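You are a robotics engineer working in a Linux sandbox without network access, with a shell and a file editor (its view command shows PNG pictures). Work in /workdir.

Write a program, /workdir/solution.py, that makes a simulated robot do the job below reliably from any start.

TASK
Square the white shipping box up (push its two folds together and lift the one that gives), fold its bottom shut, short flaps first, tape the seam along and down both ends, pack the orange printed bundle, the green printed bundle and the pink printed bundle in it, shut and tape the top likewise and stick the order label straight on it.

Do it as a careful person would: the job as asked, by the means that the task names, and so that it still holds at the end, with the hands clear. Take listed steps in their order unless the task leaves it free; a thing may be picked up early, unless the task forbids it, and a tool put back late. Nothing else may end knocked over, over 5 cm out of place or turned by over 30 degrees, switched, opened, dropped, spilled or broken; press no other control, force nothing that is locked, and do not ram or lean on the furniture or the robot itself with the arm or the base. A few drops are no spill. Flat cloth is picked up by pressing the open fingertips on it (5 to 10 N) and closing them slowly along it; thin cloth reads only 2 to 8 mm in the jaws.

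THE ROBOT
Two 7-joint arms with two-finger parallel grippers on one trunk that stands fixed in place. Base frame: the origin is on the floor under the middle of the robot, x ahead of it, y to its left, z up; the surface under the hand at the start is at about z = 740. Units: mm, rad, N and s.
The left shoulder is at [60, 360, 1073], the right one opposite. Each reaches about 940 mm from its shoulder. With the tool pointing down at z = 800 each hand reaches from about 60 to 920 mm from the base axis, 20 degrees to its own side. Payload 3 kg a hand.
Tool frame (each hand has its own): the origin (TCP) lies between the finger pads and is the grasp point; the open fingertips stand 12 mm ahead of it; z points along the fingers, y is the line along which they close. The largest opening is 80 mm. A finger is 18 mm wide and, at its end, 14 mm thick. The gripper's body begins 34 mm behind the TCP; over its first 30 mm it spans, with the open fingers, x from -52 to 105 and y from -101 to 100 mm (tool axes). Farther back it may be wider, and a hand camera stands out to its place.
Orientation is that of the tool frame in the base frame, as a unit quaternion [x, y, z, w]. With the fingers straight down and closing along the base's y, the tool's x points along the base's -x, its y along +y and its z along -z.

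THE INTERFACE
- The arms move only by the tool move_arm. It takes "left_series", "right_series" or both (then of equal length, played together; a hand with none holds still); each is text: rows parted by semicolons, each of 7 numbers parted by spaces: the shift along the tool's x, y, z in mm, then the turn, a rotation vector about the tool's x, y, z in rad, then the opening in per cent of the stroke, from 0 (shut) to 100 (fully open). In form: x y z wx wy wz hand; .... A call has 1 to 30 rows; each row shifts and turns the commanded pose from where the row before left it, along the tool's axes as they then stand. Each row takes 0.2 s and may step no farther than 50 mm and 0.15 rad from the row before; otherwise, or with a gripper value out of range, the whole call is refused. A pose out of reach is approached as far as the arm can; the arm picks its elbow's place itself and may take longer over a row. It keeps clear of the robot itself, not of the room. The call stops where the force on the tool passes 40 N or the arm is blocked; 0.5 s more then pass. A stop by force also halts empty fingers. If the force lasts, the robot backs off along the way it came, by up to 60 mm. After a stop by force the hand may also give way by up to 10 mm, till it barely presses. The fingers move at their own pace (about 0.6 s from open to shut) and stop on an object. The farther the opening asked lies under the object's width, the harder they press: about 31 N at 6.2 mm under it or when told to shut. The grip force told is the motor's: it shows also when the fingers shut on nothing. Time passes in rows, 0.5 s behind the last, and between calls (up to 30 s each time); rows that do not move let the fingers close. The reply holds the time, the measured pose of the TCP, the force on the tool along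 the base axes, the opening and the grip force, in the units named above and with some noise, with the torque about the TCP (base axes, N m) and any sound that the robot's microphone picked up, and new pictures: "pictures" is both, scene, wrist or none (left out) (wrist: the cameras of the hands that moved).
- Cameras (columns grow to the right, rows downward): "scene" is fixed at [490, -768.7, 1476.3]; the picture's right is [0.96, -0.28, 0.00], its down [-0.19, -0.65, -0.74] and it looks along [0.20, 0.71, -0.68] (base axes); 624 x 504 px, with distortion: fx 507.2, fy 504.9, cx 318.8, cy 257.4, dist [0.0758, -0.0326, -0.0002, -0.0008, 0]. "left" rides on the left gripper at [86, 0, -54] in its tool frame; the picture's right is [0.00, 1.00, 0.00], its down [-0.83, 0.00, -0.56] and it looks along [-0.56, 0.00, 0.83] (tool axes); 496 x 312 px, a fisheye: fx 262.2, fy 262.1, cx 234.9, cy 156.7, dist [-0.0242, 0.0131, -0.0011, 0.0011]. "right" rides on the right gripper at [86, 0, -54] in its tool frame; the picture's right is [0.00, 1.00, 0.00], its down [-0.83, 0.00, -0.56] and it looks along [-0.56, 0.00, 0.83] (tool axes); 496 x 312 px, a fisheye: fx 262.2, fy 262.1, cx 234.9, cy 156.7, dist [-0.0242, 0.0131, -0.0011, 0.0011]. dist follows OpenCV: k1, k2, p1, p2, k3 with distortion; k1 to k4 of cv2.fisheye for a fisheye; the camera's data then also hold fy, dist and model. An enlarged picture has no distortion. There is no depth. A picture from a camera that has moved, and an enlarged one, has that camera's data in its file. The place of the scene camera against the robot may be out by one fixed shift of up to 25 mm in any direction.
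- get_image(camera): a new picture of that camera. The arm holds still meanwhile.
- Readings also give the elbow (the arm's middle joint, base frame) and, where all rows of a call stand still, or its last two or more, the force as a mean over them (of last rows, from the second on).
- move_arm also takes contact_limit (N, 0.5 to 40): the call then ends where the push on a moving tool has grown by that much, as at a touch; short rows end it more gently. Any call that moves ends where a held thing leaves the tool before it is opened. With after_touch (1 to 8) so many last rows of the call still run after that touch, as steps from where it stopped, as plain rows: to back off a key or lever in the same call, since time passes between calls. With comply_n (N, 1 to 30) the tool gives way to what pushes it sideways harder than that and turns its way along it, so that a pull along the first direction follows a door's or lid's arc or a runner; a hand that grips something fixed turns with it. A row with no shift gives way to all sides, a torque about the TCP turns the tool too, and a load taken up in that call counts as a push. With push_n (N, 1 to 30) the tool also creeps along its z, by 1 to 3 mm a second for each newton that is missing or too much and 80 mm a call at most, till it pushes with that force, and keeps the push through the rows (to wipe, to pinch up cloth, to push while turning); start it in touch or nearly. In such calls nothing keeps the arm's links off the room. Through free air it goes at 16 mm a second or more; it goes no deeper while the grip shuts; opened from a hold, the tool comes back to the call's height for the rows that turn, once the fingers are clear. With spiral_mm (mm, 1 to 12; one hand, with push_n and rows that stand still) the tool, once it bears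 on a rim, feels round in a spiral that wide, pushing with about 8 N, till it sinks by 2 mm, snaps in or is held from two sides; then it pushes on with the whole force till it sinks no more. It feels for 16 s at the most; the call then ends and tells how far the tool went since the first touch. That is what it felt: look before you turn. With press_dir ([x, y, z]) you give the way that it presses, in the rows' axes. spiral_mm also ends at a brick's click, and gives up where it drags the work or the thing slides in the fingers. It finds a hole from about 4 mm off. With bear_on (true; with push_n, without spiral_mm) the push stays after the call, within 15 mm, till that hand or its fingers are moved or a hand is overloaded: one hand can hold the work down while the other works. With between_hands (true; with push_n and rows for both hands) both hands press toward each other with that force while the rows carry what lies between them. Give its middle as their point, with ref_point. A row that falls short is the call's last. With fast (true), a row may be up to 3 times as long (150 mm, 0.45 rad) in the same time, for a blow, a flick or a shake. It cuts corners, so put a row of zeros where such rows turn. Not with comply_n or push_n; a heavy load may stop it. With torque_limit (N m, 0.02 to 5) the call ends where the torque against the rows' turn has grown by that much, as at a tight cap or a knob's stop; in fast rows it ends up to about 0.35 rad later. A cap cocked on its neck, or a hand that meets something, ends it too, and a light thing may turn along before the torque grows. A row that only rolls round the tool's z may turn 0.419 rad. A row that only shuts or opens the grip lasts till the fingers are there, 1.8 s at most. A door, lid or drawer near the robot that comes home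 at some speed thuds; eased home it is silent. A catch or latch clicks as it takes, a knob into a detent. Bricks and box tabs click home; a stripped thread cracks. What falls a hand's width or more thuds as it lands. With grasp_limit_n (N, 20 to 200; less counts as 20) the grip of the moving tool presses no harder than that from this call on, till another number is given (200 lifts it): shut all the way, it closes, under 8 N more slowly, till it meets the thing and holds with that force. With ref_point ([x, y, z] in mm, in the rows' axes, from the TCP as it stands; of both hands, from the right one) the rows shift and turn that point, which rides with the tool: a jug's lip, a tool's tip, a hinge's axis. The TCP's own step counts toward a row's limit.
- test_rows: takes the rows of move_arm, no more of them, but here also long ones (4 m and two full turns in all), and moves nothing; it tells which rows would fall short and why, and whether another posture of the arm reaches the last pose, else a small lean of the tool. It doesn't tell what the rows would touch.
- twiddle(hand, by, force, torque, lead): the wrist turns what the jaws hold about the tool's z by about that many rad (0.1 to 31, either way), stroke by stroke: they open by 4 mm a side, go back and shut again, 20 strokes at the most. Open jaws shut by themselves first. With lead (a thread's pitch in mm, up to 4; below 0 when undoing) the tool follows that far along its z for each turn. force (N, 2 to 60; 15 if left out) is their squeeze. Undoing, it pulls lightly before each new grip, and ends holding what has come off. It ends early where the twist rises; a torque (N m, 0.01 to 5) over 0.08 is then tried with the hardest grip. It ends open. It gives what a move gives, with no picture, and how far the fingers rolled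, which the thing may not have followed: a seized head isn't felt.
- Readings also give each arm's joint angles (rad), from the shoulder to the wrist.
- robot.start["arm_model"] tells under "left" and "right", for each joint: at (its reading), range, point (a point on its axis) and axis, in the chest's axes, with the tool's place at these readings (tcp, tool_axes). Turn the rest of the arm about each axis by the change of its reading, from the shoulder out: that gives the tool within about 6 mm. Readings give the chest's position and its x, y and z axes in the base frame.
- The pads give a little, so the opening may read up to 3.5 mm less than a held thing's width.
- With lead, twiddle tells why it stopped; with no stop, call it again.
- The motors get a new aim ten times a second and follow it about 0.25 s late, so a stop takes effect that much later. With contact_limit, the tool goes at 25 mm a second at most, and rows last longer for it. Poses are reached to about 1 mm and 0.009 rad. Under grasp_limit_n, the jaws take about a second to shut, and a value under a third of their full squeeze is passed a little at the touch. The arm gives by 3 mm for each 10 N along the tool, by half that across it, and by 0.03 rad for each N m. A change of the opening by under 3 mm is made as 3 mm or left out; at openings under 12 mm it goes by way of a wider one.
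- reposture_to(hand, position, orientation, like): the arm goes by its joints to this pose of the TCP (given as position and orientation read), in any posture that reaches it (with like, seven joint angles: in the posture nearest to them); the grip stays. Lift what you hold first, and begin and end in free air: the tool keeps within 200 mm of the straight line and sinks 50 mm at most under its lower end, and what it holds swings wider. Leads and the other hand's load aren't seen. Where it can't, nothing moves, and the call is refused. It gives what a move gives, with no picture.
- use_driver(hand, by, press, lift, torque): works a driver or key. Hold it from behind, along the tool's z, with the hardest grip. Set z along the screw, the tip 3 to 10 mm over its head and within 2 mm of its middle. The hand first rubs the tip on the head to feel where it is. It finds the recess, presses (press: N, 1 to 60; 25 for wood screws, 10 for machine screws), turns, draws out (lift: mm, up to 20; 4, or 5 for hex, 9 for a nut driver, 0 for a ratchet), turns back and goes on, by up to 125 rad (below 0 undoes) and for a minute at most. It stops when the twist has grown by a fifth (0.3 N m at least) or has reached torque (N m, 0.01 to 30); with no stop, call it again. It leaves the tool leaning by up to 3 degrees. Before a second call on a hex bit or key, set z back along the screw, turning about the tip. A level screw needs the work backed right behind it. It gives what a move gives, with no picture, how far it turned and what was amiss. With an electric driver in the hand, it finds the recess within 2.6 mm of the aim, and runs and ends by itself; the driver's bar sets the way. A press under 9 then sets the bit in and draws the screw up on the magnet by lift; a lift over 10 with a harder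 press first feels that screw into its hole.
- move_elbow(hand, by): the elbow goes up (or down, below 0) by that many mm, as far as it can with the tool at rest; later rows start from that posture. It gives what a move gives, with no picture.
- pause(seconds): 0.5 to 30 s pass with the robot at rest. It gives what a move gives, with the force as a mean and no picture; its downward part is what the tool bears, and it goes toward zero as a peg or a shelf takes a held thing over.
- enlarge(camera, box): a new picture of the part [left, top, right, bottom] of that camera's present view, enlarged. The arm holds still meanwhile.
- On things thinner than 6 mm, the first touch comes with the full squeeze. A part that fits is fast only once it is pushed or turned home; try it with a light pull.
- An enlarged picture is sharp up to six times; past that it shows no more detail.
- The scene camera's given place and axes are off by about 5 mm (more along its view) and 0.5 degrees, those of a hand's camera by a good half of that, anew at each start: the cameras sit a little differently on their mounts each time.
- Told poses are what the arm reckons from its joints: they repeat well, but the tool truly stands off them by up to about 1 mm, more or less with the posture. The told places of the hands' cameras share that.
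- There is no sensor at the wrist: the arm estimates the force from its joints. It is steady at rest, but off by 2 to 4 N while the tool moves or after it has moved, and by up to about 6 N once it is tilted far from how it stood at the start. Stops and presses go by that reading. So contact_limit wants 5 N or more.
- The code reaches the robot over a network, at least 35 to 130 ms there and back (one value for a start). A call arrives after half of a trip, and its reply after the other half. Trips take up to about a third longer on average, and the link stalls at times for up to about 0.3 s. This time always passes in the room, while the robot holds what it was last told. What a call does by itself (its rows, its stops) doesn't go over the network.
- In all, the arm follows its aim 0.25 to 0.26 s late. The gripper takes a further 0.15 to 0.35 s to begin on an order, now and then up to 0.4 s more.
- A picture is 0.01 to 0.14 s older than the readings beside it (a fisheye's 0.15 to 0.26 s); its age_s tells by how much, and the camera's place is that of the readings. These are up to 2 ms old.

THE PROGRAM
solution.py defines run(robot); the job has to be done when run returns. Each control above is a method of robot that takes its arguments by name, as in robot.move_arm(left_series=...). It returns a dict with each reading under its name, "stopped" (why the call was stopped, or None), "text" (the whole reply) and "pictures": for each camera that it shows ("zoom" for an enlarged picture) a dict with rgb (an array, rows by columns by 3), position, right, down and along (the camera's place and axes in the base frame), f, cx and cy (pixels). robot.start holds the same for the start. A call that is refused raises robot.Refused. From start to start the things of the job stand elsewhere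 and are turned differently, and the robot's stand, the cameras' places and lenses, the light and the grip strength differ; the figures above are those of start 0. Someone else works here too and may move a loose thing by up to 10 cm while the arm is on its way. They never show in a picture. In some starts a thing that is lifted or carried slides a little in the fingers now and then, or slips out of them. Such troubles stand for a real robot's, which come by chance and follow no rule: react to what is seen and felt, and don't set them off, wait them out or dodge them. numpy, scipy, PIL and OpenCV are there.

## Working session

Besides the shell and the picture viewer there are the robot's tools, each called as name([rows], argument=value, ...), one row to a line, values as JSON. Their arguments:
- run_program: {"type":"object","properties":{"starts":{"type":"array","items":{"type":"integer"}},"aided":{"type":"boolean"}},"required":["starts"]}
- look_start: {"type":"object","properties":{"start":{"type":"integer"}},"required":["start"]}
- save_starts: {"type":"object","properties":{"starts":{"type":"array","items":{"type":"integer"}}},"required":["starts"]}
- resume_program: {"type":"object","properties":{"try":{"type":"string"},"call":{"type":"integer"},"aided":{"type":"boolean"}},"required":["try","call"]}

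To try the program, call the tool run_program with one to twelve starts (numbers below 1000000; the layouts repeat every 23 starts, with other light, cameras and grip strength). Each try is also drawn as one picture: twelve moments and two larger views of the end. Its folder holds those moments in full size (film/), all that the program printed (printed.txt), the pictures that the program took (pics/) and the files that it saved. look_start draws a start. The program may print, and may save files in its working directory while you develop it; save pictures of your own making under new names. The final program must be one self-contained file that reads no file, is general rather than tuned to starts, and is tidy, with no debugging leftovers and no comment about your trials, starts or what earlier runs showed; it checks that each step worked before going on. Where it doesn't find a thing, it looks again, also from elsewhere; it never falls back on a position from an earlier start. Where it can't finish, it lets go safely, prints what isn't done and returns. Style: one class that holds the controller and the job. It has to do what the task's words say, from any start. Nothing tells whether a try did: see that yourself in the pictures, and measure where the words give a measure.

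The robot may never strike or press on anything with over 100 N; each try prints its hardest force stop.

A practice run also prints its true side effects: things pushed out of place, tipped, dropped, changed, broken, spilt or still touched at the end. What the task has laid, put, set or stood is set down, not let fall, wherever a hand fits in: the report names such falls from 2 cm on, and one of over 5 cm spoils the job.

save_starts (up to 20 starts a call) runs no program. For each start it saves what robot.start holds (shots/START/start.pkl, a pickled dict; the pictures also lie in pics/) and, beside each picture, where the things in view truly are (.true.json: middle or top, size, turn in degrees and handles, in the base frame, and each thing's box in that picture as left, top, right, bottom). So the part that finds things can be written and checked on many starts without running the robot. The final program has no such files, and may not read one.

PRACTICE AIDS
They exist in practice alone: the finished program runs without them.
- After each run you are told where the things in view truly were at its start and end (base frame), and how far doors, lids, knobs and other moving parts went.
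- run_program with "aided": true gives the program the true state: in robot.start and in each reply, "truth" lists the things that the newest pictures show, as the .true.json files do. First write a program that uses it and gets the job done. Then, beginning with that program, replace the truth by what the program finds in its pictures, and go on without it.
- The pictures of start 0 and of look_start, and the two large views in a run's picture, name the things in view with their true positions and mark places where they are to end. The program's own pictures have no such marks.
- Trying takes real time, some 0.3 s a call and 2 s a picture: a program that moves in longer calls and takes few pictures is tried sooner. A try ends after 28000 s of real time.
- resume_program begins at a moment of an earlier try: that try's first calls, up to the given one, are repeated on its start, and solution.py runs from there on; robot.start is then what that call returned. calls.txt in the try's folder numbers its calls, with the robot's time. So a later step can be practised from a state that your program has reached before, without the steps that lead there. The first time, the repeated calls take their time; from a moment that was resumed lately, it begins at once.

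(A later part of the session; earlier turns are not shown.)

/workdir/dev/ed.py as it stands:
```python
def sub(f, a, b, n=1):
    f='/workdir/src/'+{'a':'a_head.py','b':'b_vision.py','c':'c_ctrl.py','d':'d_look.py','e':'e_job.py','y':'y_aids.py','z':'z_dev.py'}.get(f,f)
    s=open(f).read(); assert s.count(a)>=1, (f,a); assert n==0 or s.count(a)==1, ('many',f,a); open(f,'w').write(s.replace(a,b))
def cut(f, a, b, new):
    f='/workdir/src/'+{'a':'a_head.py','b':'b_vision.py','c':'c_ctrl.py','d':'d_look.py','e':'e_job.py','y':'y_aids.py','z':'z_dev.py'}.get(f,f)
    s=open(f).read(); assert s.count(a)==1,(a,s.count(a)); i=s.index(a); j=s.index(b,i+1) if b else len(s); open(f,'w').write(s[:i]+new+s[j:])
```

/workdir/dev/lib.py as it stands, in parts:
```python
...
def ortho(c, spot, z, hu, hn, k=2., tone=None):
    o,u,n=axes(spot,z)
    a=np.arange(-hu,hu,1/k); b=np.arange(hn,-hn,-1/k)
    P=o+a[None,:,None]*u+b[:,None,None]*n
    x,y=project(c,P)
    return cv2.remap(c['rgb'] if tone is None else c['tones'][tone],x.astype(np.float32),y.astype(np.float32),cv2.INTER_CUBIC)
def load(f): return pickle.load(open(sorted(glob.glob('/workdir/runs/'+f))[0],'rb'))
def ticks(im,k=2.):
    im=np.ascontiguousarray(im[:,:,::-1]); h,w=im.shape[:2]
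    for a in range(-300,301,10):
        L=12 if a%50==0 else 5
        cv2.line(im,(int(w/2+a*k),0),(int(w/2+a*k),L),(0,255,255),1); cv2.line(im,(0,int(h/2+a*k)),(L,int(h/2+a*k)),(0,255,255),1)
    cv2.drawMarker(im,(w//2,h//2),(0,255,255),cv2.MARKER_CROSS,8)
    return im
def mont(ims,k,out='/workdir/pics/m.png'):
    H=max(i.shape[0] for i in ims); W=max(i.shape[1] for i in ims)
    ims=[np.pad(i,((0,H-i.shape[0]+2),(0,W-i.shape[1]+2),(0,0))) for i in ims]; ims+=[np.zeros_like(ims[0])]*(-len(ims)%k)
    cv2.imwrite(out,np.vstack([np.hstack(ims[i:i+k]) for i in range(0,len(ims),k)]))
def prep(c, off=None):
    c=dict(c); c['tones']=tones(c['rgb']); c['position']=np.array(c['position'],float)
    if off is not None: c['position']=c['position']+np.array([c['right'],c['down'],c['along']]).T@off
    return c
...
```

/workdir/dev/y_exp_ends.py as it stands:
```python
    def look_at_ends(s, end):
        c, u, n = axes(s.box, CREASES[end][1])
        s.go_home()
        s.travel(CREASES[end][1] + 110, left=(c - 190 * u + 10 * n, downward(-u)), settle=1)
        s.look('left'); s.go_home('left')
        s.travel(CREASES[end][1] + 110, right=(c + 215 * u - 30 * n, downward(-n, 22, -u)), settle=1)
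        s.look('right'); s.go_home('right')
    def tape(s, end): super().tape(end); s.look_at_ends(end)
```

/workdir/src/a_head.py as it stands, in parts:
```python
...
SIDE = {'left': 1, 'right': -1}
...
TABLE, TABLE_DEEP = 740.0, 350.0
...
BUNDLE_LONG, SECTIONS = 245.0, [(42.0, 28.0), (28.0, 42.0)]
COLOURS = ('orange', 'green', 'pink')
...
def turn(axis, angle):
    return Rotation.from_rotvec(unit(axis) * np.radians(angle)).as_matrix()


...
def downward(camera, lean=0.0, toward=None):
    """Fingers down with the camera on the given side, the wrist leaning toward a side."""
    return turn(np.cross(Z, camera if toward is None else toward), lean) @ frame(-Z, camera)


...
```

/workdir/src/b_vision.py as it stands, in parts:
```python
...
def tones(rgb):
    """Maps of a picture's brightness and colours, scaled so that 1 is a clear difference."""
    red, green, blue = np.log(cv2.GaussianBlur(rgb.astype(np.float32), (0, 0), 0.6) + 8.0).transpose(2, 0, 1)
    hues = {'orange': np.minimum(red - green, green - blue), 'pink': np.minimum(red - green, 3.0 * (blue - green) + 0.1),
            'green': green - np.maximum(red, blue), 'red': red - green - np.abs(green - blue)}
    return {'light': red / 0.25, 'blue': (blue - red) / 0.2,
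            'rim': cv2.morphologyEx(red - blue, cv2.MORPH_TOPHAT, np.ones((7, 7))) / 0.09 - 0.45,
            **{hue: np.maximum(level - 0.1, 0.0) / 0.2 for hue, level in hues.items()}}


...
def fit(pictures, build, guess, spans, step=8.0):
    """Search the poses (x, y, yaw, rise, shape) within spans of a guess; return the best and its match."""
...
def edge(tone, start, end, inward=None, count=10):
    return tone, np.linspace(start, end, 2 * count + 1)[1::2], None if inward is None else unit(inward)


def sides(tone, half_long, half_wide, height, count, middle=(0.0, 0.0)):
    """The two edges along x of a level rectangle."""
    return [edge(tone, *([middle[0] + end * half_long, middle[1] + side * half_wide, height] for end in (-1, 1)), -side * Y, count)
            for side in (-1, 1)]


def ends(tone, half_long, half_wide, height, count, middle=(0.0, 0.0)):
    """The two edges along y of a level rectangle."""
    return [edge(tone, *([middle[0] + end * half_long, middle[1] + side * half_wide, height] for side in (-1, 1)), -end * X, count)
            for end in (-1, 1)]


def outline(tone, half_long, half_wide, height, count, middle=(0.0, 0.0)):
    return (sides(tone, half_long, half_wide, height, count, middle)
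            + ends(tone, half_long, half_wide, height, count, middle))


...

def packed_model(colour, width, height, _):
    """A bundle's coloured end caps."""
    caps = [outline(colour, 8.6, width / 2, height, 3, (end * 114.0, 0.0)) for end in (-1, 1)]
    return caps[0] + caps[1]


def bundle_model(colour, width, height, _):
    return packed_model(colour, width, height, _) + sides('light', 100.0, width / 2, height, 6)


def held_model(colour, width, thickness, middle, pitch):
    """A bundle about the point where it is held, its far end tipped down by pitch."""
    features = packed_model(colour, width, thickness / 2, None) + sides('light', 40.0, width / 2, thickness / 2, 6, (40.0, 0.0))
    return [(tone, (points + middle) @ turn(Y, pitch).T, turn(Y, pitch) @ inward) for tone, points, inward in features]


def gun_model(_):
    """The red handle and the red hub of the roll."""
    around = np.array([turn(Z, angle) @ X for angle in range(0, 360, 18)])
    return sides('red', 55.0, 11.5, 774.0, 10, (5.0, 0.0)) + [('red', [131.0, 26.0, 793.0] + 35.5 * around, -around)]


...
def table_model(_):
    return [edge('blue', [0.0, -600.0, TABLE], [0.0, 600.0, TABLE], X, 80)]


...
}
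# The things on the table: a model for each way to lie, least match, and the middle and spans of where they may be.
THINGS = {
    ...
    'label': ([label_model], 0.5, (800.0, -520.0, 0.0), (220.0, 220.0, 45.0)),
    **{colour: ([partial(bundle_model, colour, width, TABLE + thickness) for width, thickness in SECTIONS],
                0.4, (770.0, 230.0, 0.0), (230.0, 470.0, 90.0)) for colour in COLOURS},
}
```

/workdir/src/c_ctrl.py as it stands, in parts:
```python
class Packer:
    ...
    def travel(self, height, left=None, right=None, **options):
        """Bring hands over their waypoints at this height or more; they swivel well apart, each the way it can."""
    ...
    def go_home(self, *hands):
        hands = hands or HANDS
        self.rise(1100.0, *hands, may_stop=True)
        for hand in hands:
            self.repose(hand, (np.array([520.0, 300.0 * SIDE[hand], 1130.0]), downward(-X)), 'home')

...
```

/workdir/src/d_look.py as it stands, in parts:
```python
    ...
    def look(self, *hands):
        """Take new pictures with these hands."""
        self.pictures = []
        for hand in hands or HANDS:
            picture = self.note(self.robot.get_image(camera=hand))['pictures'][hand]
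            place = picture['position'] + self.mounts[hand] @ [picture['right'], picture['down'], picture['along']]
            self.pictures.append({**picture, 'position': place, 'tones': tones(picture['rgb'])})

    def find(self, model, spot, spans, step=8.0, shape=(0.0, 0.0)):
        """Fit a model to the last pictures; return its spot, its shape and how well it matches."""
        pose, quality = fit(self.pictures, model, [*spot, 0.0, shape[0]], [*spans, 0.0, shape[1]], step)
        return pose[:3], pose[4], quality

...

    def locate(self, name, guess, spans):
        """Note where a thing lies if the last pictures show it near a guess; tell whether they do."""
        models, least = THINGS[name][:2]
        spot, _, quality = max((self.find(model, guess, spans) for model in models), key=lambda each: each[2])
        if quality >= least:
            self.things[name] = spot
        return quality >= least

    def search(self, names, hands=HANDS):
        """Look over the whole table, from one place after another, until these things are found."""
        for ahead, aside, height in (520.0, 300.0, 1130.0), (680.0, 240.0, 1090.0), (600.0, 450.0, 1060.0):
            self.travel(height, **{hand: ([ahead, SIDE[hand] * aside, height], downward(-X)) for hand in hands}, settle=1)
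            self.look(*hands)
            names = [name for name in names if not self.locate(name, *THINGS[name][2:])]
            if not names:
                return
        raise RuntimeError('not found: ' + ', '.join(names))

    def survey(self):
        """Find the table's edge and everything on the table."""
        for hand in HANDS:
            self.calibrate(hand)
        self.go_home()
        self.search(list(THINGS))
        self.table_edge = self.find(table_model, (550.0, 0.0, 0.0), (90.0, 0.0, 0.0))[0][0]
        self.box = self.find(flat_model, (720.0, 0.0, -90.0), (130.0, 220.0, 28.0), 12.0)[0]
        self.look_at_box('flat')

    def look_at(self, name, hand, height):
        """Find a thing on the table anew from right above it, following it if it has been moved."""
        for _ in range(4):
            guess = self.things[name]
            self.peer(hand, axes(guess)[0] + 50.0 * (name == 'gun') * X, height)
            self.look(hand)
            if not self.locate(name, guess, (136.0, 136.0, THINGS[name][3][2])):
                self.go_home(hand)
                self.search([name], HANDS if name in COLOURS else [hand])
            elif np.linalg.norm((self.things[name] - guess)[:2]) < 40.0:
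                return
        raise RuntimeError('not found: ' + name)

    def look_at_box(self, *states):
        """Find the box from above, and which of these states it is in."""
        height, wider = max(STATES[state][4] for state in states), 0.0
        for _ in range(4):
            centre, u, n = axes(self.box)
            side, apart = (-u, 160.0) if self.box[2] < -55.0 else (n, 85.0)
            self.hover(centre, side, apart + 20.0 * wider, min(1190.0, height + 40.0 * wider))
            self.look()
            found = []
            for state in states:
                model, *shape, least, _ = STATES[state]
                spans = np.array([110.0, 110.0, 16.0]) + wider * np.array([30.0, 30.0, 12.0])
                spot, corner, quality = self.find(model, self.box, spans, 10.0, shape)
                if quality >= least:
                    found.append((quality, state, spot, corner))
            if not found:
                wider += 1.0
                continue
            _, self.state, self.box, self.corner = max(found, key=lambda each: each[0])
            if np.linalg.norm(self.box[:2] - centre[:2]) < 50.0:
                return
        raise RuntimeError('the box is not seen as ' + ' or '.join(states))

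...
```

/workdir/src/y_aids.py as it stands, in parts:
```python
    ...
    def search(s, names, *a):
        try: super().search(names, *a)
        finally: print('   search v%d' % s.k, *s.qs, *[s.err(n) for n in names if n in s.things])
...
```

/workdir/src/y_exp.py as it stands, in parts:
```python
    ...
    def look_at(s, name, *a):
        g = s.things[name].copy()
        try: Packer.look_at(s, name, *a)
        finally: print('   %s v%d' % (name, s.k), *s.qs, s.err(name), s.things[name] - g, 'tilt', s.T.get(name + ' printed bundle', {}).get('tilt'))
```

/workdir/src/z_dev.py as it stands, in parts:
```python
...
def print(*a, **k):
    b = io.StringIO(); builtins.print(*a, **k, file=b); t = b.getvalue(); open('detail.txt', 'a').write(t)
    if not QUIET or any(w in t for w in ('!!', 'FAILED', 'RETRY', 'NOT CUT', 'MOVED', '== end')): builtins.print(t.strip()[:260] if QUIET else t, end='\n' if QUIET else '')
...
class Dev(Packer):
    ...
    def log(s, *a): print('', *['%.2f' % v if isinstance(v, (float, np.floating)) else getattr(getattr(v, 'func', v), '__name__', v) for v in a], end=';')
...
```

```bash
cd /workdir; cat dev/lib.py | head -80; ls runs/090_start19/*.pkl | tail -12
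```

```text
import glob, pickle, json, time, sys
src=''.join(open(f).read() for f in sorted(glob.glob('/workdir/src/[a-x]_*.py')))
exec(compile(src,'src','exec'))
np.set_printoptions(precision=2, suppress=True, linewidth=200)
def shot(i):
    s=pickle.load(open(f'/workdir/shots/{i}/start.pkl','rb')); T={}
    for cam in ('scene','left','right'):
        j=json.load(open(f'/workdir/shots/{i}/pics/000_{cam}.true.json'))
        for t in (j if isinstance(j,list) else j['things']): T[t['name']]=t
    return s,T
def ortho(c, spot, z, hu, hn, k=2., tone=None):
    o,u,n=axes(spot,z)
    a=np.arange(-hu,hu,1/k); b=np.arange(hn,-hn,-1/k)
    P=o+a[None,:,None]*u+b[:,None,None]*n
    x,y=project(c,P)
    return cv2.remap(c['rgb'] if tone is None else c['tones'][tone],x.astype(np.float32),y.astype(np.float32),cv2.INTER_CUBIC)
def load(f): return pickle.load(open(sorted(glob.glob('/workdir/runs/'+f))[0],'rb'))
def ticks(im,k=2.):
    im=np.ascontiguousarray(im[:,:,::-1]); h,w=im.shape[:2]
    for a in range(-300,301,10):
        L=12 if a%50==0 else 5
        cv2.line(im,(int(w/2+a*k),0),(int(w/2+a*k),L),(0,255,255),1); cv2.line(im,(0,int(h/2+a*k)),(L,int(h/2+a*k)),(0,255,255),1)
    cv2.drawMarker(im,(w//2,h//2),(0,255,255),cv2.MARKER_CROSS,8)
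    return im
def mont(ims,k,out='/workdir/pics/m.png'):
    H=max(i.shape[0] for i in ims); W=max(i.shape[1] for i in ims)
    ims=[np.pad(i,((0,H-i.shape[0]+2),(0,W-i.shape[1]+2),(0,0))) for i in ims]; ims+=[np.zeros_like(ims[0])]*(-len(ims)%k)
    cv2.imwrite(out,np.vstack([np.hstack(ims[i:i+k]) for i in range(0,len(ims),k)]))
def prep(c, off=None):
    c=dict(c); c['tones']=tones(c['rgb']); c['position']=np.array(c['position'],float)
    if off is not None: c['position']=c['position']+np.array([c['right'],c['down'],c['along']]).T@off
    return c
def calib(c, p, R, w):
    c=prep(c); yaw=bearing(-R[:,0])
    pose,q=fit([c],lambda _:pads_model(w),[p[0],p[1],yaw,p[2],0],[10,10,0,10,0],2.0)
    d=p-pose[[0,1,3]]
    return np.array([c['right'],c['down'],c['along']])@d,q
def calibs(s):
    return {h:calib(s['pictures'][h],np.array(s[h+'_position']),Rotation.from_quat(s[h+'_orientation']).as_matrix(),s[h+'_width']) for h in HANDS}
def draw(c,model,pose,k=1):
    im=cv2.resize(np.ascontiguousarray(c['rgb'][:,:,::-1]),None,fx=k,fy=k,interpolation=cv2.INTER_CUBIC)
    for _,P,_ in model:
        x,y=project(c,P@turn(Z,pose[2]).T+[pose[0],pose[1],pose[3]])
        for a,b in zip(x,y): cv2.circle(im,(int((a+.5)*k),int((b+.5)*k)),1,(0,255,255),-1)
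    return im
def truths(T):
    o={}
    for c in COLOURS:
        t=T.get(c+' printed bundle')
        if t: o[c]=np.array([*t['centre'][:2],t['yaw']])
    t=T.get('red tape gun')
    if t: o['gun']=np.array([*t['handles'][0][:2],t['yaw']])
    t=T.get('order label')
    if t: o['label']=np.array([*t['centre'][:2],t['yaw']+90])
    t=T.get('white shipping box inside')
    if t: c, u, n = axes([*t['top'][:2], t['yaw']]); o['flat']=np.array([*(c + 80 * u + 40 * n)[:2], t['yaw']])
    return o
def builder(k): return {'gun':gun_model,'label':label_model,'flat':flat_model}.get(k, lambda _:bundle_model(k,768.,0))
def err(p,t): e=p[:3]-t[:3]; e[2]=(e[2]+90)%180-90; return e
_C={}
def cal(i):
    if i not in _C: _C[i]=calibs(shot(i)[0])
    return _C[i]
runs/090_start19/v36_search.pkl
runs/090_start19/v37_box.pkl
runs/090_start19/v38_look_at.pkl
runs/090_start19/v39_search.pkl
runs/090_start19/v40_search.pkl
runs/090_start19/v41_search.pkl
runs/090_start19/v42_box.pkl
runs/090_start19/v43_look_at.pkl
runs/090_start19/v44_search.pkl
runs/090_start19/v45_search.pkl
runs/090_start19/v46_search.pkl
runs/090_start19/v47_box.pkl
```

```bash
cd /workdir/dev; ls ../runs/090_start19/*.pkl | xargs -n1 basename | tr '\n' ' '; cat > /tmp/a.py <<'E'
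from lib import *
ims=[]
for f in ['v28*','v29*','v31*']:
    d=load('090_start19/'+f)
    t=d['truth'].get('green printed bundle'); print(f,t and (t['centre'],t['yaw'],t['tilt']), list(d['pictures']))
    if not t: continue
    for h,c in d['pictures'].items():
        if h=='left': ims.append(ticks(ortho(prep(c),[*t['centre'][:2],t['yaw']],768.,160,60,2.5),2.5))
mont(ims,1)
E
PYTHONPATH=. python3 /tmp/a.py
```

```text
at_green.pkl at_orange.pkl v22_look_at.pkl v23_look_at.pkl v24_look_at.pkl v25_held_bundle.pkl v26_box.pkl v27_look_at.pkl v28_look_at.pkl v29_search.pkl v30_search.pkl v31_search.pkl v32_box.pkl v33_look_at.pkl v34_search.pkl v35_search.pkl v36_search.pkl v37_box.pkl v38_look_at.pkl v39_search.pkl v40_search.pkl v41_search.pkl v42_box.pkl v43_look_at.pkl v44_search.pkl v45_search.pkl v46_search.pkl v47_box.pkl Traceback (most recent call last):
  File "/tmp/a.py", line 1, in <module>
    from lib import *
  File "/workdir/dev/lib.py", line 3, in <module>
    exec(compile(src,'src','exec'))
    ~~~~^^^^^^^^^^^^^^^^^^^^^^^^^^^
  File "src", line 11, in <module>
    def ortho(c, spot, z, hu, hn, k=2., tone=None):
    ^^^^^^^^^^
ModuleNotFoundError: No module named 'cv2'
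```

View /workdir/pics/m.png

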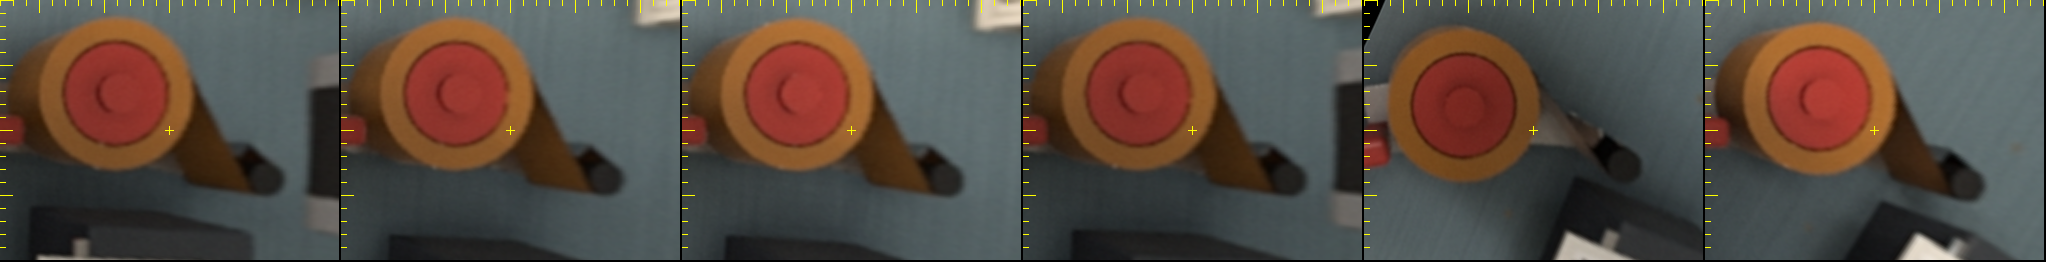

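```bash
cd /workdir/dev; echo $PYTHONPATH; cp /tmp/a.py ./tmp_a.py; python3 tmp_a.py
```

```text
v28* ([778.0, 151.0, 754.0], -173.0, 180) ['left']
v29* ([778.0, 151.0, 754.0], -173.0, 180) ['left', 'right']
v31* ([778.0, 151.0, 754.0], -173.0, 180) ['left', 'right']
```

View /workdir/pics/m.png

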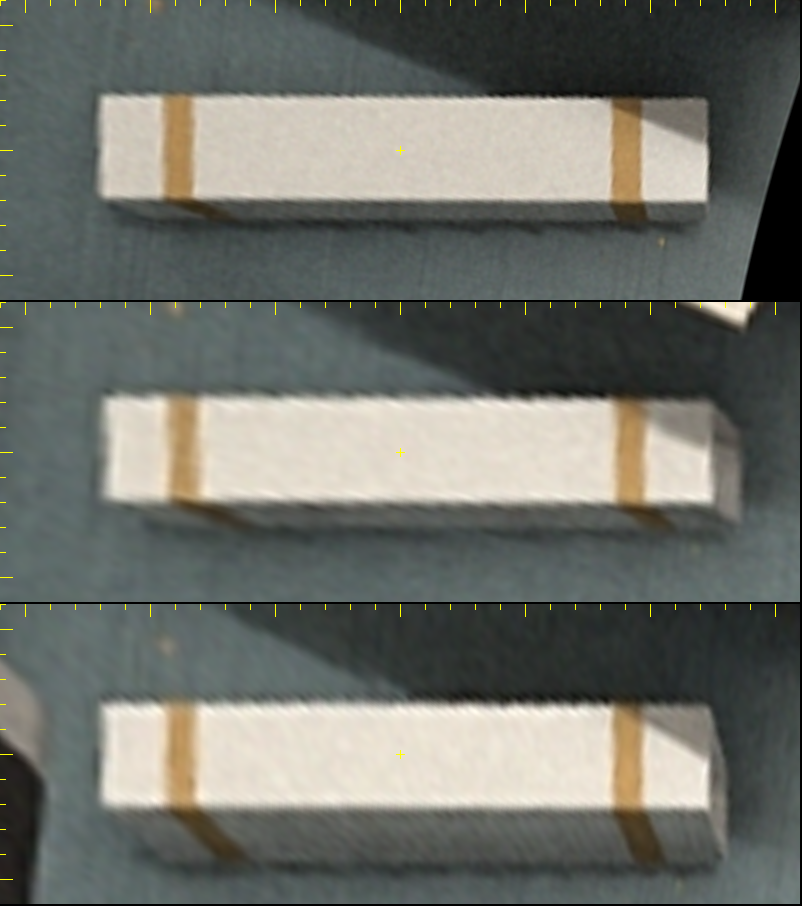

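```bash
cd /workdir/dev; cat > tmp_a.py <<'E'
from lib import *
import os
ims=[]; seen=set()
for f in sorted(glob.glob('/workdir/runs/0[6789]*/v*.pkl')):
    d=pickle.load(open(f,'rb'))
    for n,t in d.get('truth',{}).items():
        if 'bundle' in n and t['tilt']>40:
            key=(f.split('/')[3],n[0],round(t['centre'][0]/10),round(t['centre'][1]/10))
            if key not in seen: seen.add(key); print(f[14:],n[:5],t['centre'],t['yaw'],t['tilt'],list(d['pictures']))
E
python3 tmp_a.py
```

```text
088_start3/v32_box.pkl green [710.0, 32.0, 804.0] -4.0 90 ['left', 'right']
090_start19/v28_look_at.pkl green [778.0, 151.0, 754.0] -173.0 180 ['left']
```

```bash
cd /workdir/dev; ls ../runs/088_start3/v3*.pkl | xargs -n1 basename | tr '\n' ' '; cat > tmp_a.py <<'E'
from lib import *
ims=[]
d=load('088_start3/v32*')
for h,c in d['pictures'].items(): ims.append(ticks(ortho(prep(c),d['box'],776.,170,110,2.),2.))
d=load('090_start19/v26*')
for h,c in d['pictures'].items(): ims.append(ticks(ortho(prep(c),d['box'],776.,170,110,2.),2.))
d=load('090_start19/v25*')
for h,c in d['pictures'].items(): ims.append(c['rgb'][:,:,::-1])
d=load('090_start19/v27*')
for h,c in d['pictures'].items(): ims.append(c['rgb'][:,:,::-1])
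mont(ims,2)
E
python3 tmp_a.py; grep -c thud ../runs/0[678]*/detail.txt | tr '\n' ' ' | sed 's#../runs/##g; s#/detail.txt##g'
```

```text
v30_look_at.pkl v31_held_bundle.pkl v32_box.pkl v33_look_at.pkl v34_search.pkl v35_search.pkl v36_search.pkl v37_box.pkl v38_look_at.pkl v39_search.pkl 084_start12:0 084_start16:0 084_start17:0 084_start2:0 084_start3:2 084_start4:3 084_start5:0 084_start8:2 085_start3:0 086_start4:9 087_start4:1 088_start0:0 088_start16:0 088_start18:0 088_start19:0 088_start3:2 088_start4:0 088_start5:0 088_start8:0 089_start16:0 
```

View /workdir/pics/m.png

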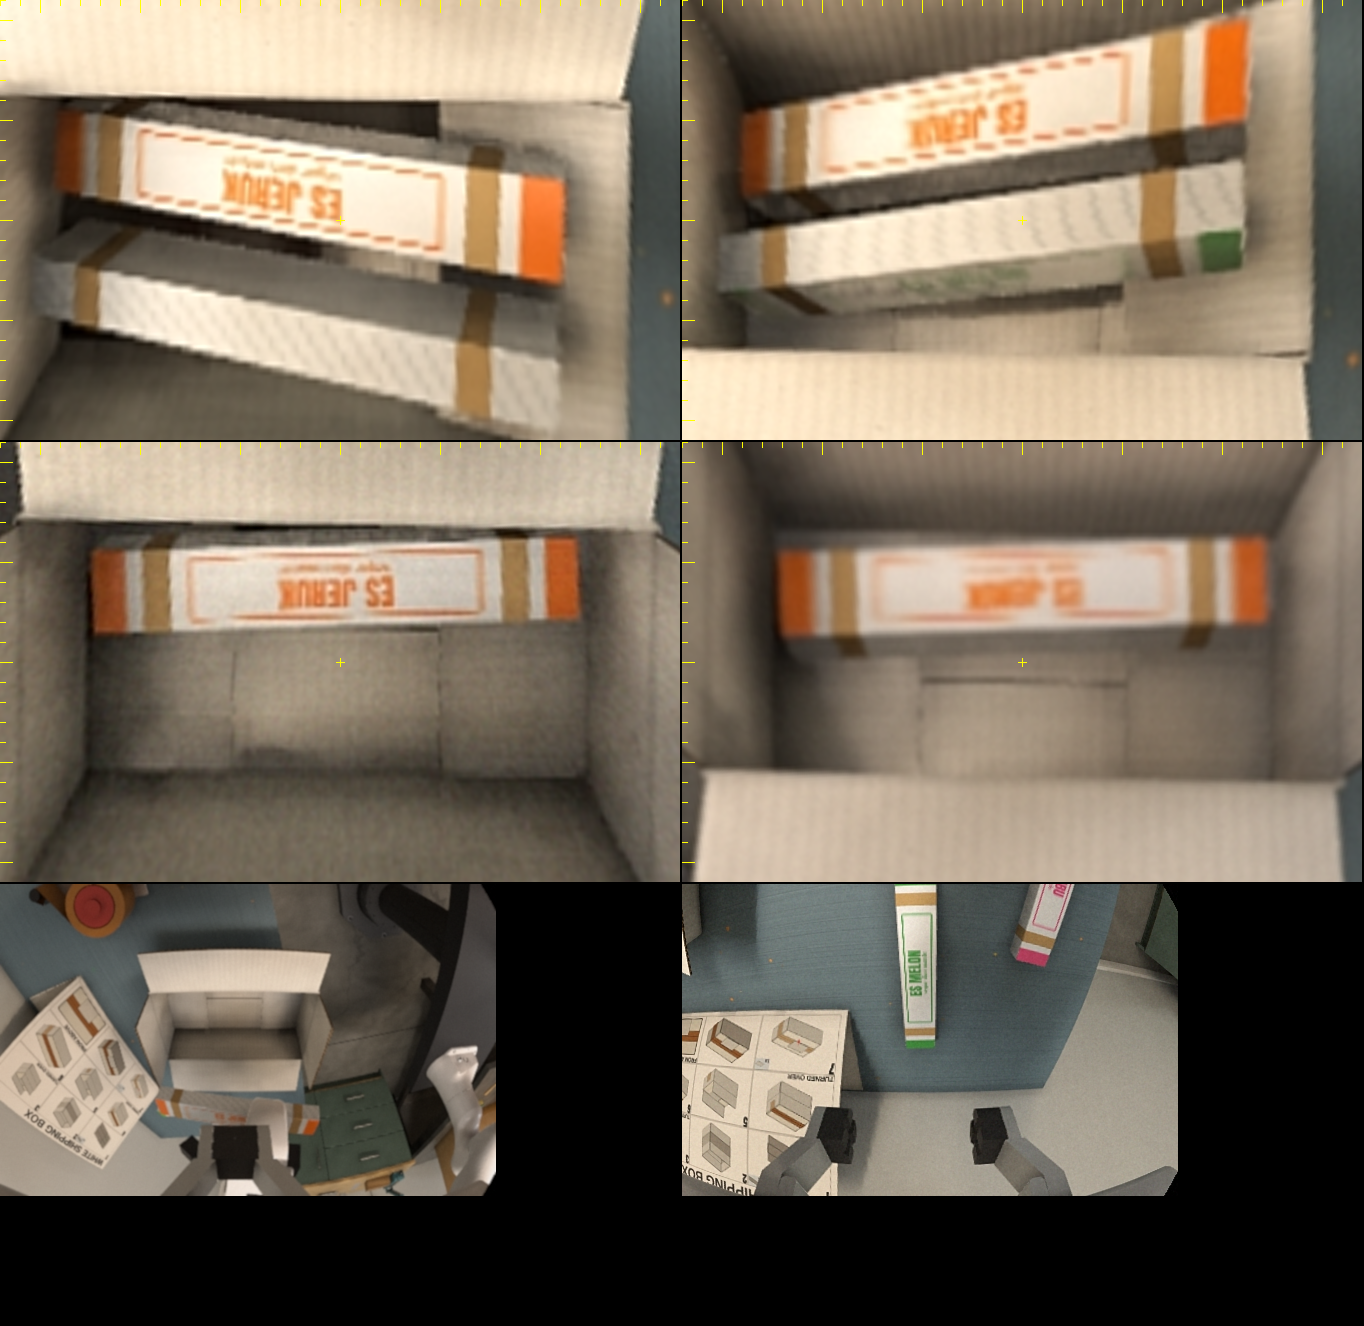

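```bash
cd /workdir; sed -n '/== splay/,$p' runs/088_start3/detail.txt | cut -c1-420 | head -50
```

```text
== splay 180
   spread v19 0.94 0.38 [656.2  38.5  -6.9] d[-2  0  0] c77  
== orange 187
   orange v20 0.76 e[ 0 -1  0] 
  !! call 198 stopped in row 10 (right hand): the held thing left the tool; the commanded pose is now the measured one []
  !! thud at 198
 
  RETRY lay_in stopped in row 10 (right hand): the held thing left the tool; the commanded pose is now the measured one;   spread v21 0.90 [656.8  38.5  -6.9] d[0 0 0] c76  
     []
 packed 0.03;   orange v22 0.97 e[-1 -1  0] 
  !! call 212 stopped in row 5 (right hand): the force on the tool passed its limit at 41 N (the readings are from after the stop); the commanded pose is now the measured one []
 
  RETRY lay_in stopped in row 5 (right hand): the force on the tool passed its limit at 41 N (the readings are from after the stop); the commanded pose is now the measured one;  ?? call 213 right [ 1.6 -2.9 -6.4] 0.8 deg [ 1.5 -1.9 -0.5] ''
  ?? call 214 right [ 0.2 -1.9 -5.9] 0.7 deg [ 1.  -1.4 -1. ] ''
   spread v24 0.86 [729.8  42.5 -17.2] d[ 73   4 -10] c78  
     []
 packed 0.14;   orange v25 0.78 e[ 0 -2  0] 
 
  RETRY lay_in stopped in row 6 (right hand): the force on the tool changed by as much as was asked; the commanded pose now lies on the row's line, as far along as the tool got;   spread v26 0.87 [763.   28.7 -15.1] d[ 33 -14   2] c76  
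     []
 packed 0.02;   orange v27 0.47 e[1 0 0] MOVED [ 33.  -17.4  13.3]
 box 0.72 [-19.2  38.2   8.2]; held 0.41 -2.55 2.50; true slip [-0.9  0.2 -2.6] 18
   spread v29 0.96 [744.5  69.   -7.7] d[ 1  2 -1] c76  
     [('o', 0, 34, 800.0, 179, 19)]
 packed 0.43;== green 260
   green v30 0.87 e[ 1 -1 -1] 
 box 0.70 [ -8.  -12.    4.7]; held 0.24 3.30 23.12; true slip [ -7.4   0.  -26.2] 31
   spread v32 0.96 [721.   55.2  -3.6] d[-16  -2  -1] c70  
     [('o', -6, 35, 798.0, 180, 18), ('g', -10, -24, 804.0, 0, 90)]
 packed 0.06;   search v36 0.33 e[ 40 238  18]
   green v36 0.33 e[ 40 238  18] 
 
  RETRY lay_in not found: green;   spread v37 0.94 [721.5  55.2  -3.6] d[0 0 0] c71  
     [('o', -7, 35, 798.0, 180, 18), ('g', -10, -24, 804.0, 0, 90)]
 packed 0.06;   search v41 0.33 e[ 40 238  18]
   green v41 0.33 e[ 40 238  18] 
 
  RETRY lay_in not found: green;   spread v42 0.96 [721.5  55.2  -3.6] d[0 0 0] c70  
     [('o', -7, 35, 798.0, 180, 18), ('g', -10, -24, 804.0, 0, 90)]
 packed 0.05;   search v46 0.33 e[ 40 238  18]
   green v46 0.33 e[ 40 238  18] 
 
  RETRY lay_in not found: green;   spread v47 0.94 [721.5  55.2  -3.6] d[0 0 0] c71  
     [('o', -7, 35, 798.0, 180, 18), ('g', -10, -24, 804.0, 0, 90)]
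 packed 0.06;FAILED not found: green [('<lambda>', 1462), ('pack', 1338), ('persist', 1420)]
failed #353 t=805 L[ 726 139 1092] f[-2. 0.8 0.4] w48 j-0.2,1.3,-1.2 R[ 715 -30 1089] f[0.9 0.3 0.6] w48 j-0.2,1.4,-1.0 thud
      BOX[718, -25, 787] y176 t90 Bw=90 bbf=90 btf=-67 fbf=90 ftf=-77 lbf=90 ltf=112 lw=90 rbf=90 rtf=-2 rw=90
[[0.082, 0.508, 0.323, 1.33, -0.159, 1.33, -1.234], [0.293, 0.648, 0.272, 1.105, -0.162, 1.408, -0.969]]
```

```bash
cd /workdir/dev; cp y_exp_ends.py /tmp/; cat > tmp_e.py <<'E'
from ed import *
sub('b', """    return {'light': red / 0.25, 'blue': (blue - red) / 0.2,
""", """    return {'light': red / 0.25, 'warm': (red - blue) / 0.2,
            'plain': np.minimum(0.35 - np.ptp([red, green, blue], axis=0), 0.0) / 0.1,
""")
sub('b', "edge('blue', [0.0, -600.0, TABLE], [0.0, 600.0, TABLE], X, 80)", "edge('warm', [0.0, -600.0, TABLE], [0.0, 600.0, TABLE], -X, 80)")
cut('b', "def packed_model(", "def gun_model", '''def bands(width, height):
    """The two tan bands round a bundle."""
    return [feature for end in (-1, 1) for feature in ends('warm', 6.0, width / 2, height, 3, (end * 89.5, 0.0))]


def packed_model(face, width, height, _):
    """A bundle by the coloured ends of its printed face, or by the bands on a plain face."""
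    if face == 'plain':
        return bands(width, height) + [edge(face, [end * 114.0, -9.0, height], [end * 114.0, 9.0, height], count=6) for end in (-1, 1)]
    return [feature for end in (-1, 1) for feature in outline(face, 8.6, width / 2, height, 3, (end * 114.0, 0.0))]


def bundle_model(face, width, height, _):
    return packed_model(face, width, height, _) + sides('light', 100.0, width / 2, height, 6)


def held_model(colour, width, thickness, middle, pitch):
    """A bundle about the point where it is held, its far end tipped down by pitch."""
    top = thickness / 2
    features = packed_model(colour, width, top, None) + bands(width, top) + sides('light', 40.0, width / 2, top, 6, (40.0, 0.0))
    return [(tone, (points + middle) @ turn(Y, pitch).T, turn(Y, pitch) @ inward) for tone, points, inward in features]


''')
sub('b', """    **{colour: ([partial(bundle_model, colour, width, TABLE + thickness) for width, thickness in SECTIONS],
                0.4, (770.0, 230.0, 0.0), (230.0, 470.0, 90.0)) for colour in COLOURS},
""", """    **{colour: ([partial(bundle_model, face, width, TABLE + thickness)
                 for face, (width, thickness) in zip((colour, 'plain', 'plain'), (SECTIONS[0], *SECTIONS))],
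                0.42, (770.0, 230.0, 0.0), (230.0, 470.0, 90.0)) for colour in COLOURS},
""")
E
python3 tmp_e.py; cat > tmp_a.py <<'E'
from lib import *
from multiprocessing import Pool
def job(f):
    d=pickle.load(open(f,'rb')); P=[prep(c) if 0 else {**c,'tones':tones(c['rgb'])} for c in d['pictures'].values()]
    o=[]
    if 'box.pkl' in f:
        if not any('bundle' in n and np.linalg.norm(np.array(t['centre'][:2])-d['box'][:2])<100 for n,t in d['truth'].items()): return None
        for w,h in (42,776.),(28,790.),(42,804.):
            o.append(fit(P,partial(packed_model,'plain',w,h),[*d['box'],0,0],(30,60,12,0,0),6.)[1])
        return 'box',f[14:],np.round(o,2)
    for w,h in SECTIONS:
        p,q=fit(P,partial(bundle_model,'plain',w,TABLE+h),[770,230,0,0,0],(230,470,90,0,0),8.)
        o.append((round(q,2),p[:3].round().tolist()))
    return 'tab',f[14:],o
if __name__=='__main__':
    fs=sorted(glob.glob('/workdir/runs/088*/v*search.pkl')+glob.glob('/workdir/runs/090*/v2[2-9]*.pkl')+glob.glob('/workdir/runs/088*/v[23]*_box.pkl')+glob.glob('/workdir/runs/088*/v2[0-6]*look_at.pkl'))
    print(len(fs))
    R=[r for r in Pool(8).map(job,fs) if r]
    T=sorted([r for r in R if r[0]=='tab'],key=lambda r:-max(o[0] for o in r[2]))
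    for r in T[:14]: print(r)
    B=sorted([r for r in R if r[0]=='box'],key=lambda r:-max(r[2]))
    for r in B[:12]: print(r)
E
nproc; time python3 tmp_a.py
```

```text
2
95
('tab', '090_start19/v28_look_at.pkl', [(np.float64(0.66), [777.0, 150.0, 6.0]), (np.float64(0.31), [773.0, 149.0, 6.0])])
('tab', '088_start19/v22_look_at.pkl', [(np.float64(0.54), [763.0, 209.0, 3.0]), (np.float64(0.31), [756.0, 440.0, -9.0])])
('tab', '088_start3/v03_search.pkl', [(np.float64(0.54), [749.0, 268.0, 14.0]), (np.float64(0.3), [736.0, 261.0, 13.0])])
('tab', '088_start0/v20_look_at.pkl', [(np.float64(0.53), [746.0, 267.0, 0.0]), (np.float64(0.3), [701.0, 274.0, 1.0])])
('tab', '090_start19/v23_look_at.pkl', [(np.float64(0.53), [744.0, 133.0, 2.0]), (np.float64(0.38), [740.0, 139.0, 4.0])])
('tab', '088_start19/v25_look_at.pkl', [(np.float64(0.52), [924.0, 295.0, 2.0]), (np.float64(0.28), [976.0, 113.0, 89.0])])
('tab', '090_start19/v27_look_at.pkl', [(np.float64(0.52), [924.0, 295.0, 1.0]), (np.float64(0.28), [976.0, 113.0, -91.0])])
('tab', '088_start16/v03_search.pkl', [(np.float64(0.51), [761.0, 238.0, -4.0]), (np.float64(0.32), [700.0, 583.0, 90.0])])
('tab', '090_start19/v22_look_at.pkl', [(np.float64(0.51), [764.0, 210.0, 4.0]), (np.float64(0.35), [761.0, 204.0, 3.0])])
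('tab', '090_start19/v24_look_at.pkl', [(np.float64(0.51), [805.0, 198.0, 2.0]), (np.float64(0.37), [910.0, 282.0, 4.0])])
('tab', '088_start16/v20_look_at.pkl', [(np.float64(0.5), [897.0, 368.0, 13.0]), (np.float64(0.3), [755.0, 163.0, 4.0])])
('tab', '088_start18/v03_search.pkl', [(np.float64(0.5), [758.0, 394.0, -1.0]), (np.float64(0.34), [642.0, 462.0, 23.0])])
('tab', '088_start18/v22_look_at.pkl', [(np.float64(0.5), [794.0, 527.0, 26.0]), (np.float64(0.28), [786.0, 529.0, 27.0])])
('tab', '088_start19/v03_search.pkl', [(np.float64(0.5), [724.0, 206.0, 3.0]), (np.float64(0.33), [701.0, 626.0, 90.0])])
('box', '088_start3/v32_box.pkl', array([0.17, 0.22, 0.36]))
('box', '088_start3/v37_box.pkl', array([0.27, 0.21, 0.36]))
('box', '088_start8/v29_box.pkl', array([0.25, 0.3 , 0.17]))
('box', '088_start0/v22_box.pkl', array([0.27, 0.29, 0.17]))
('box', '088_start18/v21_box.pkl', array([0.25, 0.29, 0.18]))
('box', '088_start5/v21_box.pkl', array([0.27, 0.29, 0.17]))
('box', '088_start8/v21_box.pkl', array([0.24, 0.29, 0.16]))
('box', '088_start8/v23_box.pkl', array([0.25, 0.29, 0.19]))
('box', '088_start8/v27_box.pkl', array([0.24, 0.29, 0.17]))
('box', '088_start8/v32_box.pkl', array([0.26, 0.27, 0.29]))
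('box', '088_start18/v24_box.pkl', array([0.27, 0.19, 0.18]))
('box', '088_start19/v24_box.pkl', array([0.24, 0.27, 0.18]))
real	1m28.942s
user	2m53.459s
sys	0m1.724s
```

```bash
cd /workdir/dev; cat > tmp_e.py <<'E'
from ed import *
cut('b', "def packed_model(", "def held_model", '''def packed_model(colour, width, height, _):
    """A bundle's coloured end caps."""
    return [feature for end in (-1, 1) for feature in outline(colour, 8.6, width / 2, height, 3, (end * 114.0, 0.0))]


def bundle_model(colour, _):
    (width, thickness), height = SECTIONS[0], TABLE + SECTIONS[0][1]
    return packed_model(colour, width, height, _) + sides('light', 100.0, width / 2, height, 6)


def overturned_model(width, height, _):
    """A bundle with a plain face up: it has the bands but no caps."""
    return (bands(width, height) + outline('light', BUNDLE_LONG / 2, width / 2, height, 5)
            + [edge('plain', [end * 114.0, -9.0, height], [end * 114.0, 9.0, height], count=8) for end in (-1, 1)])


''')
sub('b', "    (width, thickness), height = SECTIONS[0], TABLE + SECTIONS[0][1]\n", "    width, height = SECTIONS[0][0], TABLE + SECTIONS[0][1]\n")
sub('b', """            'plain': np.minimum(0.35 - np.ptp([red, green, blue], axis=0), 0.0) / 0.1,
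""", """            'plain': cv2.erode(np.minimum(0.35 - np.ptp([red, green, blue], axis=0), 0.0), np.ones((5, 5))) / 0.1,
""")
cut('b', "    **{colour: ([partial(bundle_model, face", "}\n\n", """    **{colour: ([partial(bundle_model, colour)] + [partial(overturned_model, width, TABLE + height) for width, height in SECTIONS],
                0.4, (770.0, 230.0, 0.0), (230.0, 470.0, 90.0)) for colour in COLOURS},
""")
E
python3 tmp_e.py; sed -i "s/partial(packed_model,'plain',w,h)/partial(overturned_model,w,h)/; s/partial(bundle_model,'plain',w,TABLE+h)/partial(overturned_model,w,TABLE+h)/; s/round(q,2)/round(float(q),2)/; s/Pool(8)/Pool(2)/; s/T\[:14\]/T[:8]/; s/B\[:12\]/B[:6]/" tmp_a.py; time python3 tmp_a.py; tail -8 ../src/b_vision.py
```

```text
95
('tab', '090_start19/v28_look_at.pkl', [(0.66, [777.0, 150.0, 7.0]), (0.28, [774.0, 161.0, 8.0])])
('tab', '088_start8/v24_look_at.pkl', [(0.39, [785.0, 428.0, -73.0]), (0.25, [1003.0, -76.0, 59.0])])
('tab', '090_start19/v29_search.pkl', [(0.37, [776.0, 150.0, 7.0]), (0.29, [765.0, 154.0, 2.0])])
('tab', '088_start3/v20_look_at.pkl', [(0.35, [946.0, -95.0, 2.0]), (0.33, [936.0, 112.0, -41.0])])
('tab', '088_start3/v22_look_at.pkl', [(0.3, [859.0, -91.0, 62.0]), (0.34, [935.0, 112.0, -41.0])])
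('tab', '088_start0/v20_look_at.pkl', [(0.33, [727.0, 266.0, 1.0]), (0.31, [702.0, 364.0, 72.0])])
('tab', '088_start0/v23_look_at.pkl', [(0.33, [692.0, 501.0, -33.0]), (0.25, [606.0, 578.0, -60.0])])
('tab', '088_start0/v26_look_at.pkl', [(0.33, [690.0, 502.0, -33.0]), (0.27, [1014.0, 35.0, 61.0])])
('box', '088_start18/v21_box.pkl', array([0.31, 0.17, 0.15]))
('box', '088_start4/v22_box.pkl', array([0.31, 0.15, 0.14]))
('box', '090_start19/v26_box.pkl', array([0.31, 0.13, 0.13]))
('box', '088_start18/v27_box.pkl', array([0.3 , 0.14, 0.11]))
('box', '088_start19/v24_box.pkl', array([0.3 , 0.12, 0.14]))
('box', '088_start8/v21_box.pkl', array([0.3 , 0.15, 0.13]))
    'gun': ([gun_model], 0.55, (700.0, -350.0, 0.0), (230.0, 300.0, 80.0)),
    'label': ([label_model], 0.5, (800.0, -520.0, 0.0), (220.0, 220.0, 45.0)),
    **{colour: ([partial(bundle_model, colour)] + [partial(overturned_model, width, TABLE + height) for width, height in SECTIONS],
                0.4, (770.0, 230.0, 0.0), (230.0, 470.0, 90.0)) for colour in COLOURS},
}



real	2m6.079s
user	3m47.768s
sys	0m1.447s
```

```bash
cd /workdir/dev; cat > tmp_a.py <<'E'
from lib import *
from multiprocessing import Pool
def model(cnt,nb,w,h,_):
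    b=[feature for end in (-1, 1) for feature in ends('warm', 6.0, w / 2, h, nb, (end * 89.5, 0.0))]
    return b+outline('light', BUNDLE_LONG / 2, w / 2, h, 5)+[edge('plain', [end * 115.0, -9.0, h], [end * 115.0, 9.0, h], count=cnt) for end in (-1, 1)]
def job(f):
    d=load(f); o=[]
    for er,cnt,nb in (1,6,3),(3,6,3),(3,8,5),(1,10,5):
        P=[{**c,'tones':tones(c['rgb'])} for c in d['pictures'].values()]
        for c in P:
            l=np.log(cv2.GaussianBlur(c['rgb'].astype(np.float32), (0, 0), 0.6) + 8.0)
            c['tones']['plain']=cv2.erode(np.minimum(0.35-np.ptp(l,axis=2),0),np.ones((er,er)))/0.1
        k=(20+4*nb+2*cnt)/(20+4*nb)
        if 'box' in f: p,q=fit(P,partial(model,cnt,nb,42.,776.),[*d['box'],0,0],(30,60,12,0,0),6.)
        else: p,q=fit(P,partial(model,cnt,nb,42.,768.),[770,230,0,0,0],(230,470,90,0,0),8.)
        o.append(round(float(q*k),2))
    return f,o
if __name__=='__main__':
    fs=['090_start19/v28*','090_start19/v29*','090_start19/v30*','090_start19/v31*','088_start8/v24*','088_start3/v20*','088_start0/v20*','088_start19/v22*','088_start3/v03*','090_start19/v23*','088_start16/v03*','088_start18/v03*','088_start18/v21*','088_start4/v22*','088_start18/v27*']
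    for r in Pool(2).map(job,fs): print(r)
E
time python3 tmp_a.py
```

```text
('090_start19/v28*', [0.99, 0.99, 0.99, 0.99])
('090_start19/v29*', [0.67, 0.57, 0.56, 0.63])
('090_start19/v30*', [0.64, 0.64, 0.63, 0.63])
('090_start19/v31*', [0.7, 0.6, 0.57, 0.61])
('088_start8/v24*', [0.61, 0.6, 0.67, 0.68])
('088_start3/v20*', [0.53, 0.53, 0.51, 0.51])
('088_start0/v20*', [0.62, 0.62, 0.59, 0.49])
('088_start19/v22*', [0.63, 0.62, 0.59, 0.5])
('088_start3/v03*', [0.77, 0.6, 0.59, 0.73])
('090_start19/v23*', [0.63, 0.6, 0.58, 0.51])
('088_start16/v03*', [0.61, 0.5, 0.45, 0.56])
('088_start18/v03*', [0.62, 0.54, 0.49, 0.57])
('088_start18/v21*', [0.67, 0.59, 0.56, 0.65])
('088_start4/v22*', [0.46, 0.46, 0.45, 0.35])
('088_start18/v27*', [0.38, 0.38, 0.38, 0.31])
real	1m23.300s
user	2m41.646s
sys	0m0.825s
```

```bash
cd /workdir/dev; cat > tmp_e.py <<'E'
from ed import *
sub('b', "np.ones((5, 5))) / 0.1,", "np.ones((3, 3))) / 0.1,")
sub('b', "ends('warm', 6.0, width / 2, height, 3, (end * 89.5, 0.0))", "ends('warm', 6.0, width / 2, height, 4, (end * 89.5, 0.0))")
sub('b', "[end * 114.0, -9.0, height], [end * 114.0, 9.0, height], count=8)", "[end * 115.0, -9.0, height], [end * 115.0, 9.0, height], count=7)")
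cut('b', "# The things on the table:", None, '''# The things on the table: model and least match for each way to lie, and the middle and spans of where they may be.
OVERTURNED = [(partial(overturned_model, width, TABLE + height), 0.55) for width, height in SECTIONS]
THINGS = {
    'gun': ([(gun_model, 0.55)], (700.0, -350.0, 0.0), (230.0, 300.0, 80.0)),
    'label': ([(label_model, 0.5)], (800.0, -520.0, 0.0), (220.0, 220.0, 45.0)),
    **{colour: ([(partial(bundle_model, colour), 0.4), *OVERTURNED], (770.0, 230.0, 0.0), (230.0, 470.0, 90.0))
       for colour in COLOURS},
}


''')
cut('d', "    def locate(", "    def survey", '''    def locate(self, name, guess, spans):
        """Note where a thing lies if the last pictures show it near a guess; tell whether they do."""
        for model, least in THINGS[name][0]:
            spot, _, quality = self.find(model, guess, spans)
            if quality >= least:
                self.things[name] = spot
                return True
        return False

    def search(self, names, *hands):
        """Look over the table from one place after another until these things are found; return those that are not."""
        for ahead, aside, height in (520.0, 300.0, 1130.0), (680.0, 240.0, 1090.0), (600.0, 450.0, 1060.0):
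            if names:
                self.travel(height, **{hand: ([ahead, SIDE[hand] * aside, height], downward(-X)) for hand in hands}, settle=1)
                self.look(*hands)
                names = [name for name in names if not self.locate(name, *THINGS[name][1:])]
        return names

''')
sub('d', """        self.search(list(THINGS))
""", """        missing = self.search(list(THINGS), *HANDS)
        if missing:
            raise RuntimeError('not found: ' + ', '.join(missing))
""")
cut('d', "            if not self.locate(name, guess, (136.0", "    def look_at_box", '''            if self.locate(name, guess, (136.0, 136.0, THINGS[name][2][2])):
                if np.linalg.norm((self.things[name] - guess)[:2]) < 40.0:
                    return
                continue
            for searcher in HANDS if name in COLOURS else [hand]:
                self.go_home(*{hand, searcher})
                if not self.search([name], searcher):
                    break
        raise RuntimeError('not found: ' + name)

''')
E
python3 tmp_e.py; grep -n "def look_at(" -A22 ../src/d_look.py
```

```text
55:    def look_at(self, name, hand, height):
56-        """Find a thing on the table anew from right above it, following it if it has been moved."""
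57-        for _ in range(4):
58-            guess = self.things[name]
59-            self.peer(hand, axes(guess)[0] + 50.0 * (name == 'gun') * X, height)
60-            self.look(hand)
61-            if self.locate(name, guess, (136.0, 136.0, THINGS[name][2][2])):
62-                if np.linalg.norm((self.things[name] - guess)[:2]) < 40.0:
63-                    return
64-                continue
65-            for searcher in HANDS if name in COLOURS else [hand]:
66-                self.go_home(*{hand, searcher})
67-                if not self.search([name], searcher):
68-                    break
69-        raise RuntimeError('not found: ' + name)
70-
71-    def look_at_box(self, *states):
72-        """Find the box from above, and which of these states it is in."""
73-        height, wider = max(STATES[state][4] for state in states), 0.0
74-        for _ in range(4):
75-            centre, u, n = axes(self.box)
76-            side, apart = (-u, 160.0) if self.box[2] < -55.0 else (n, 85.0)
77-            self.hover(centre, side, apart + 20.0 * wider, min(1190.0, height + 40.0 * wider))
```

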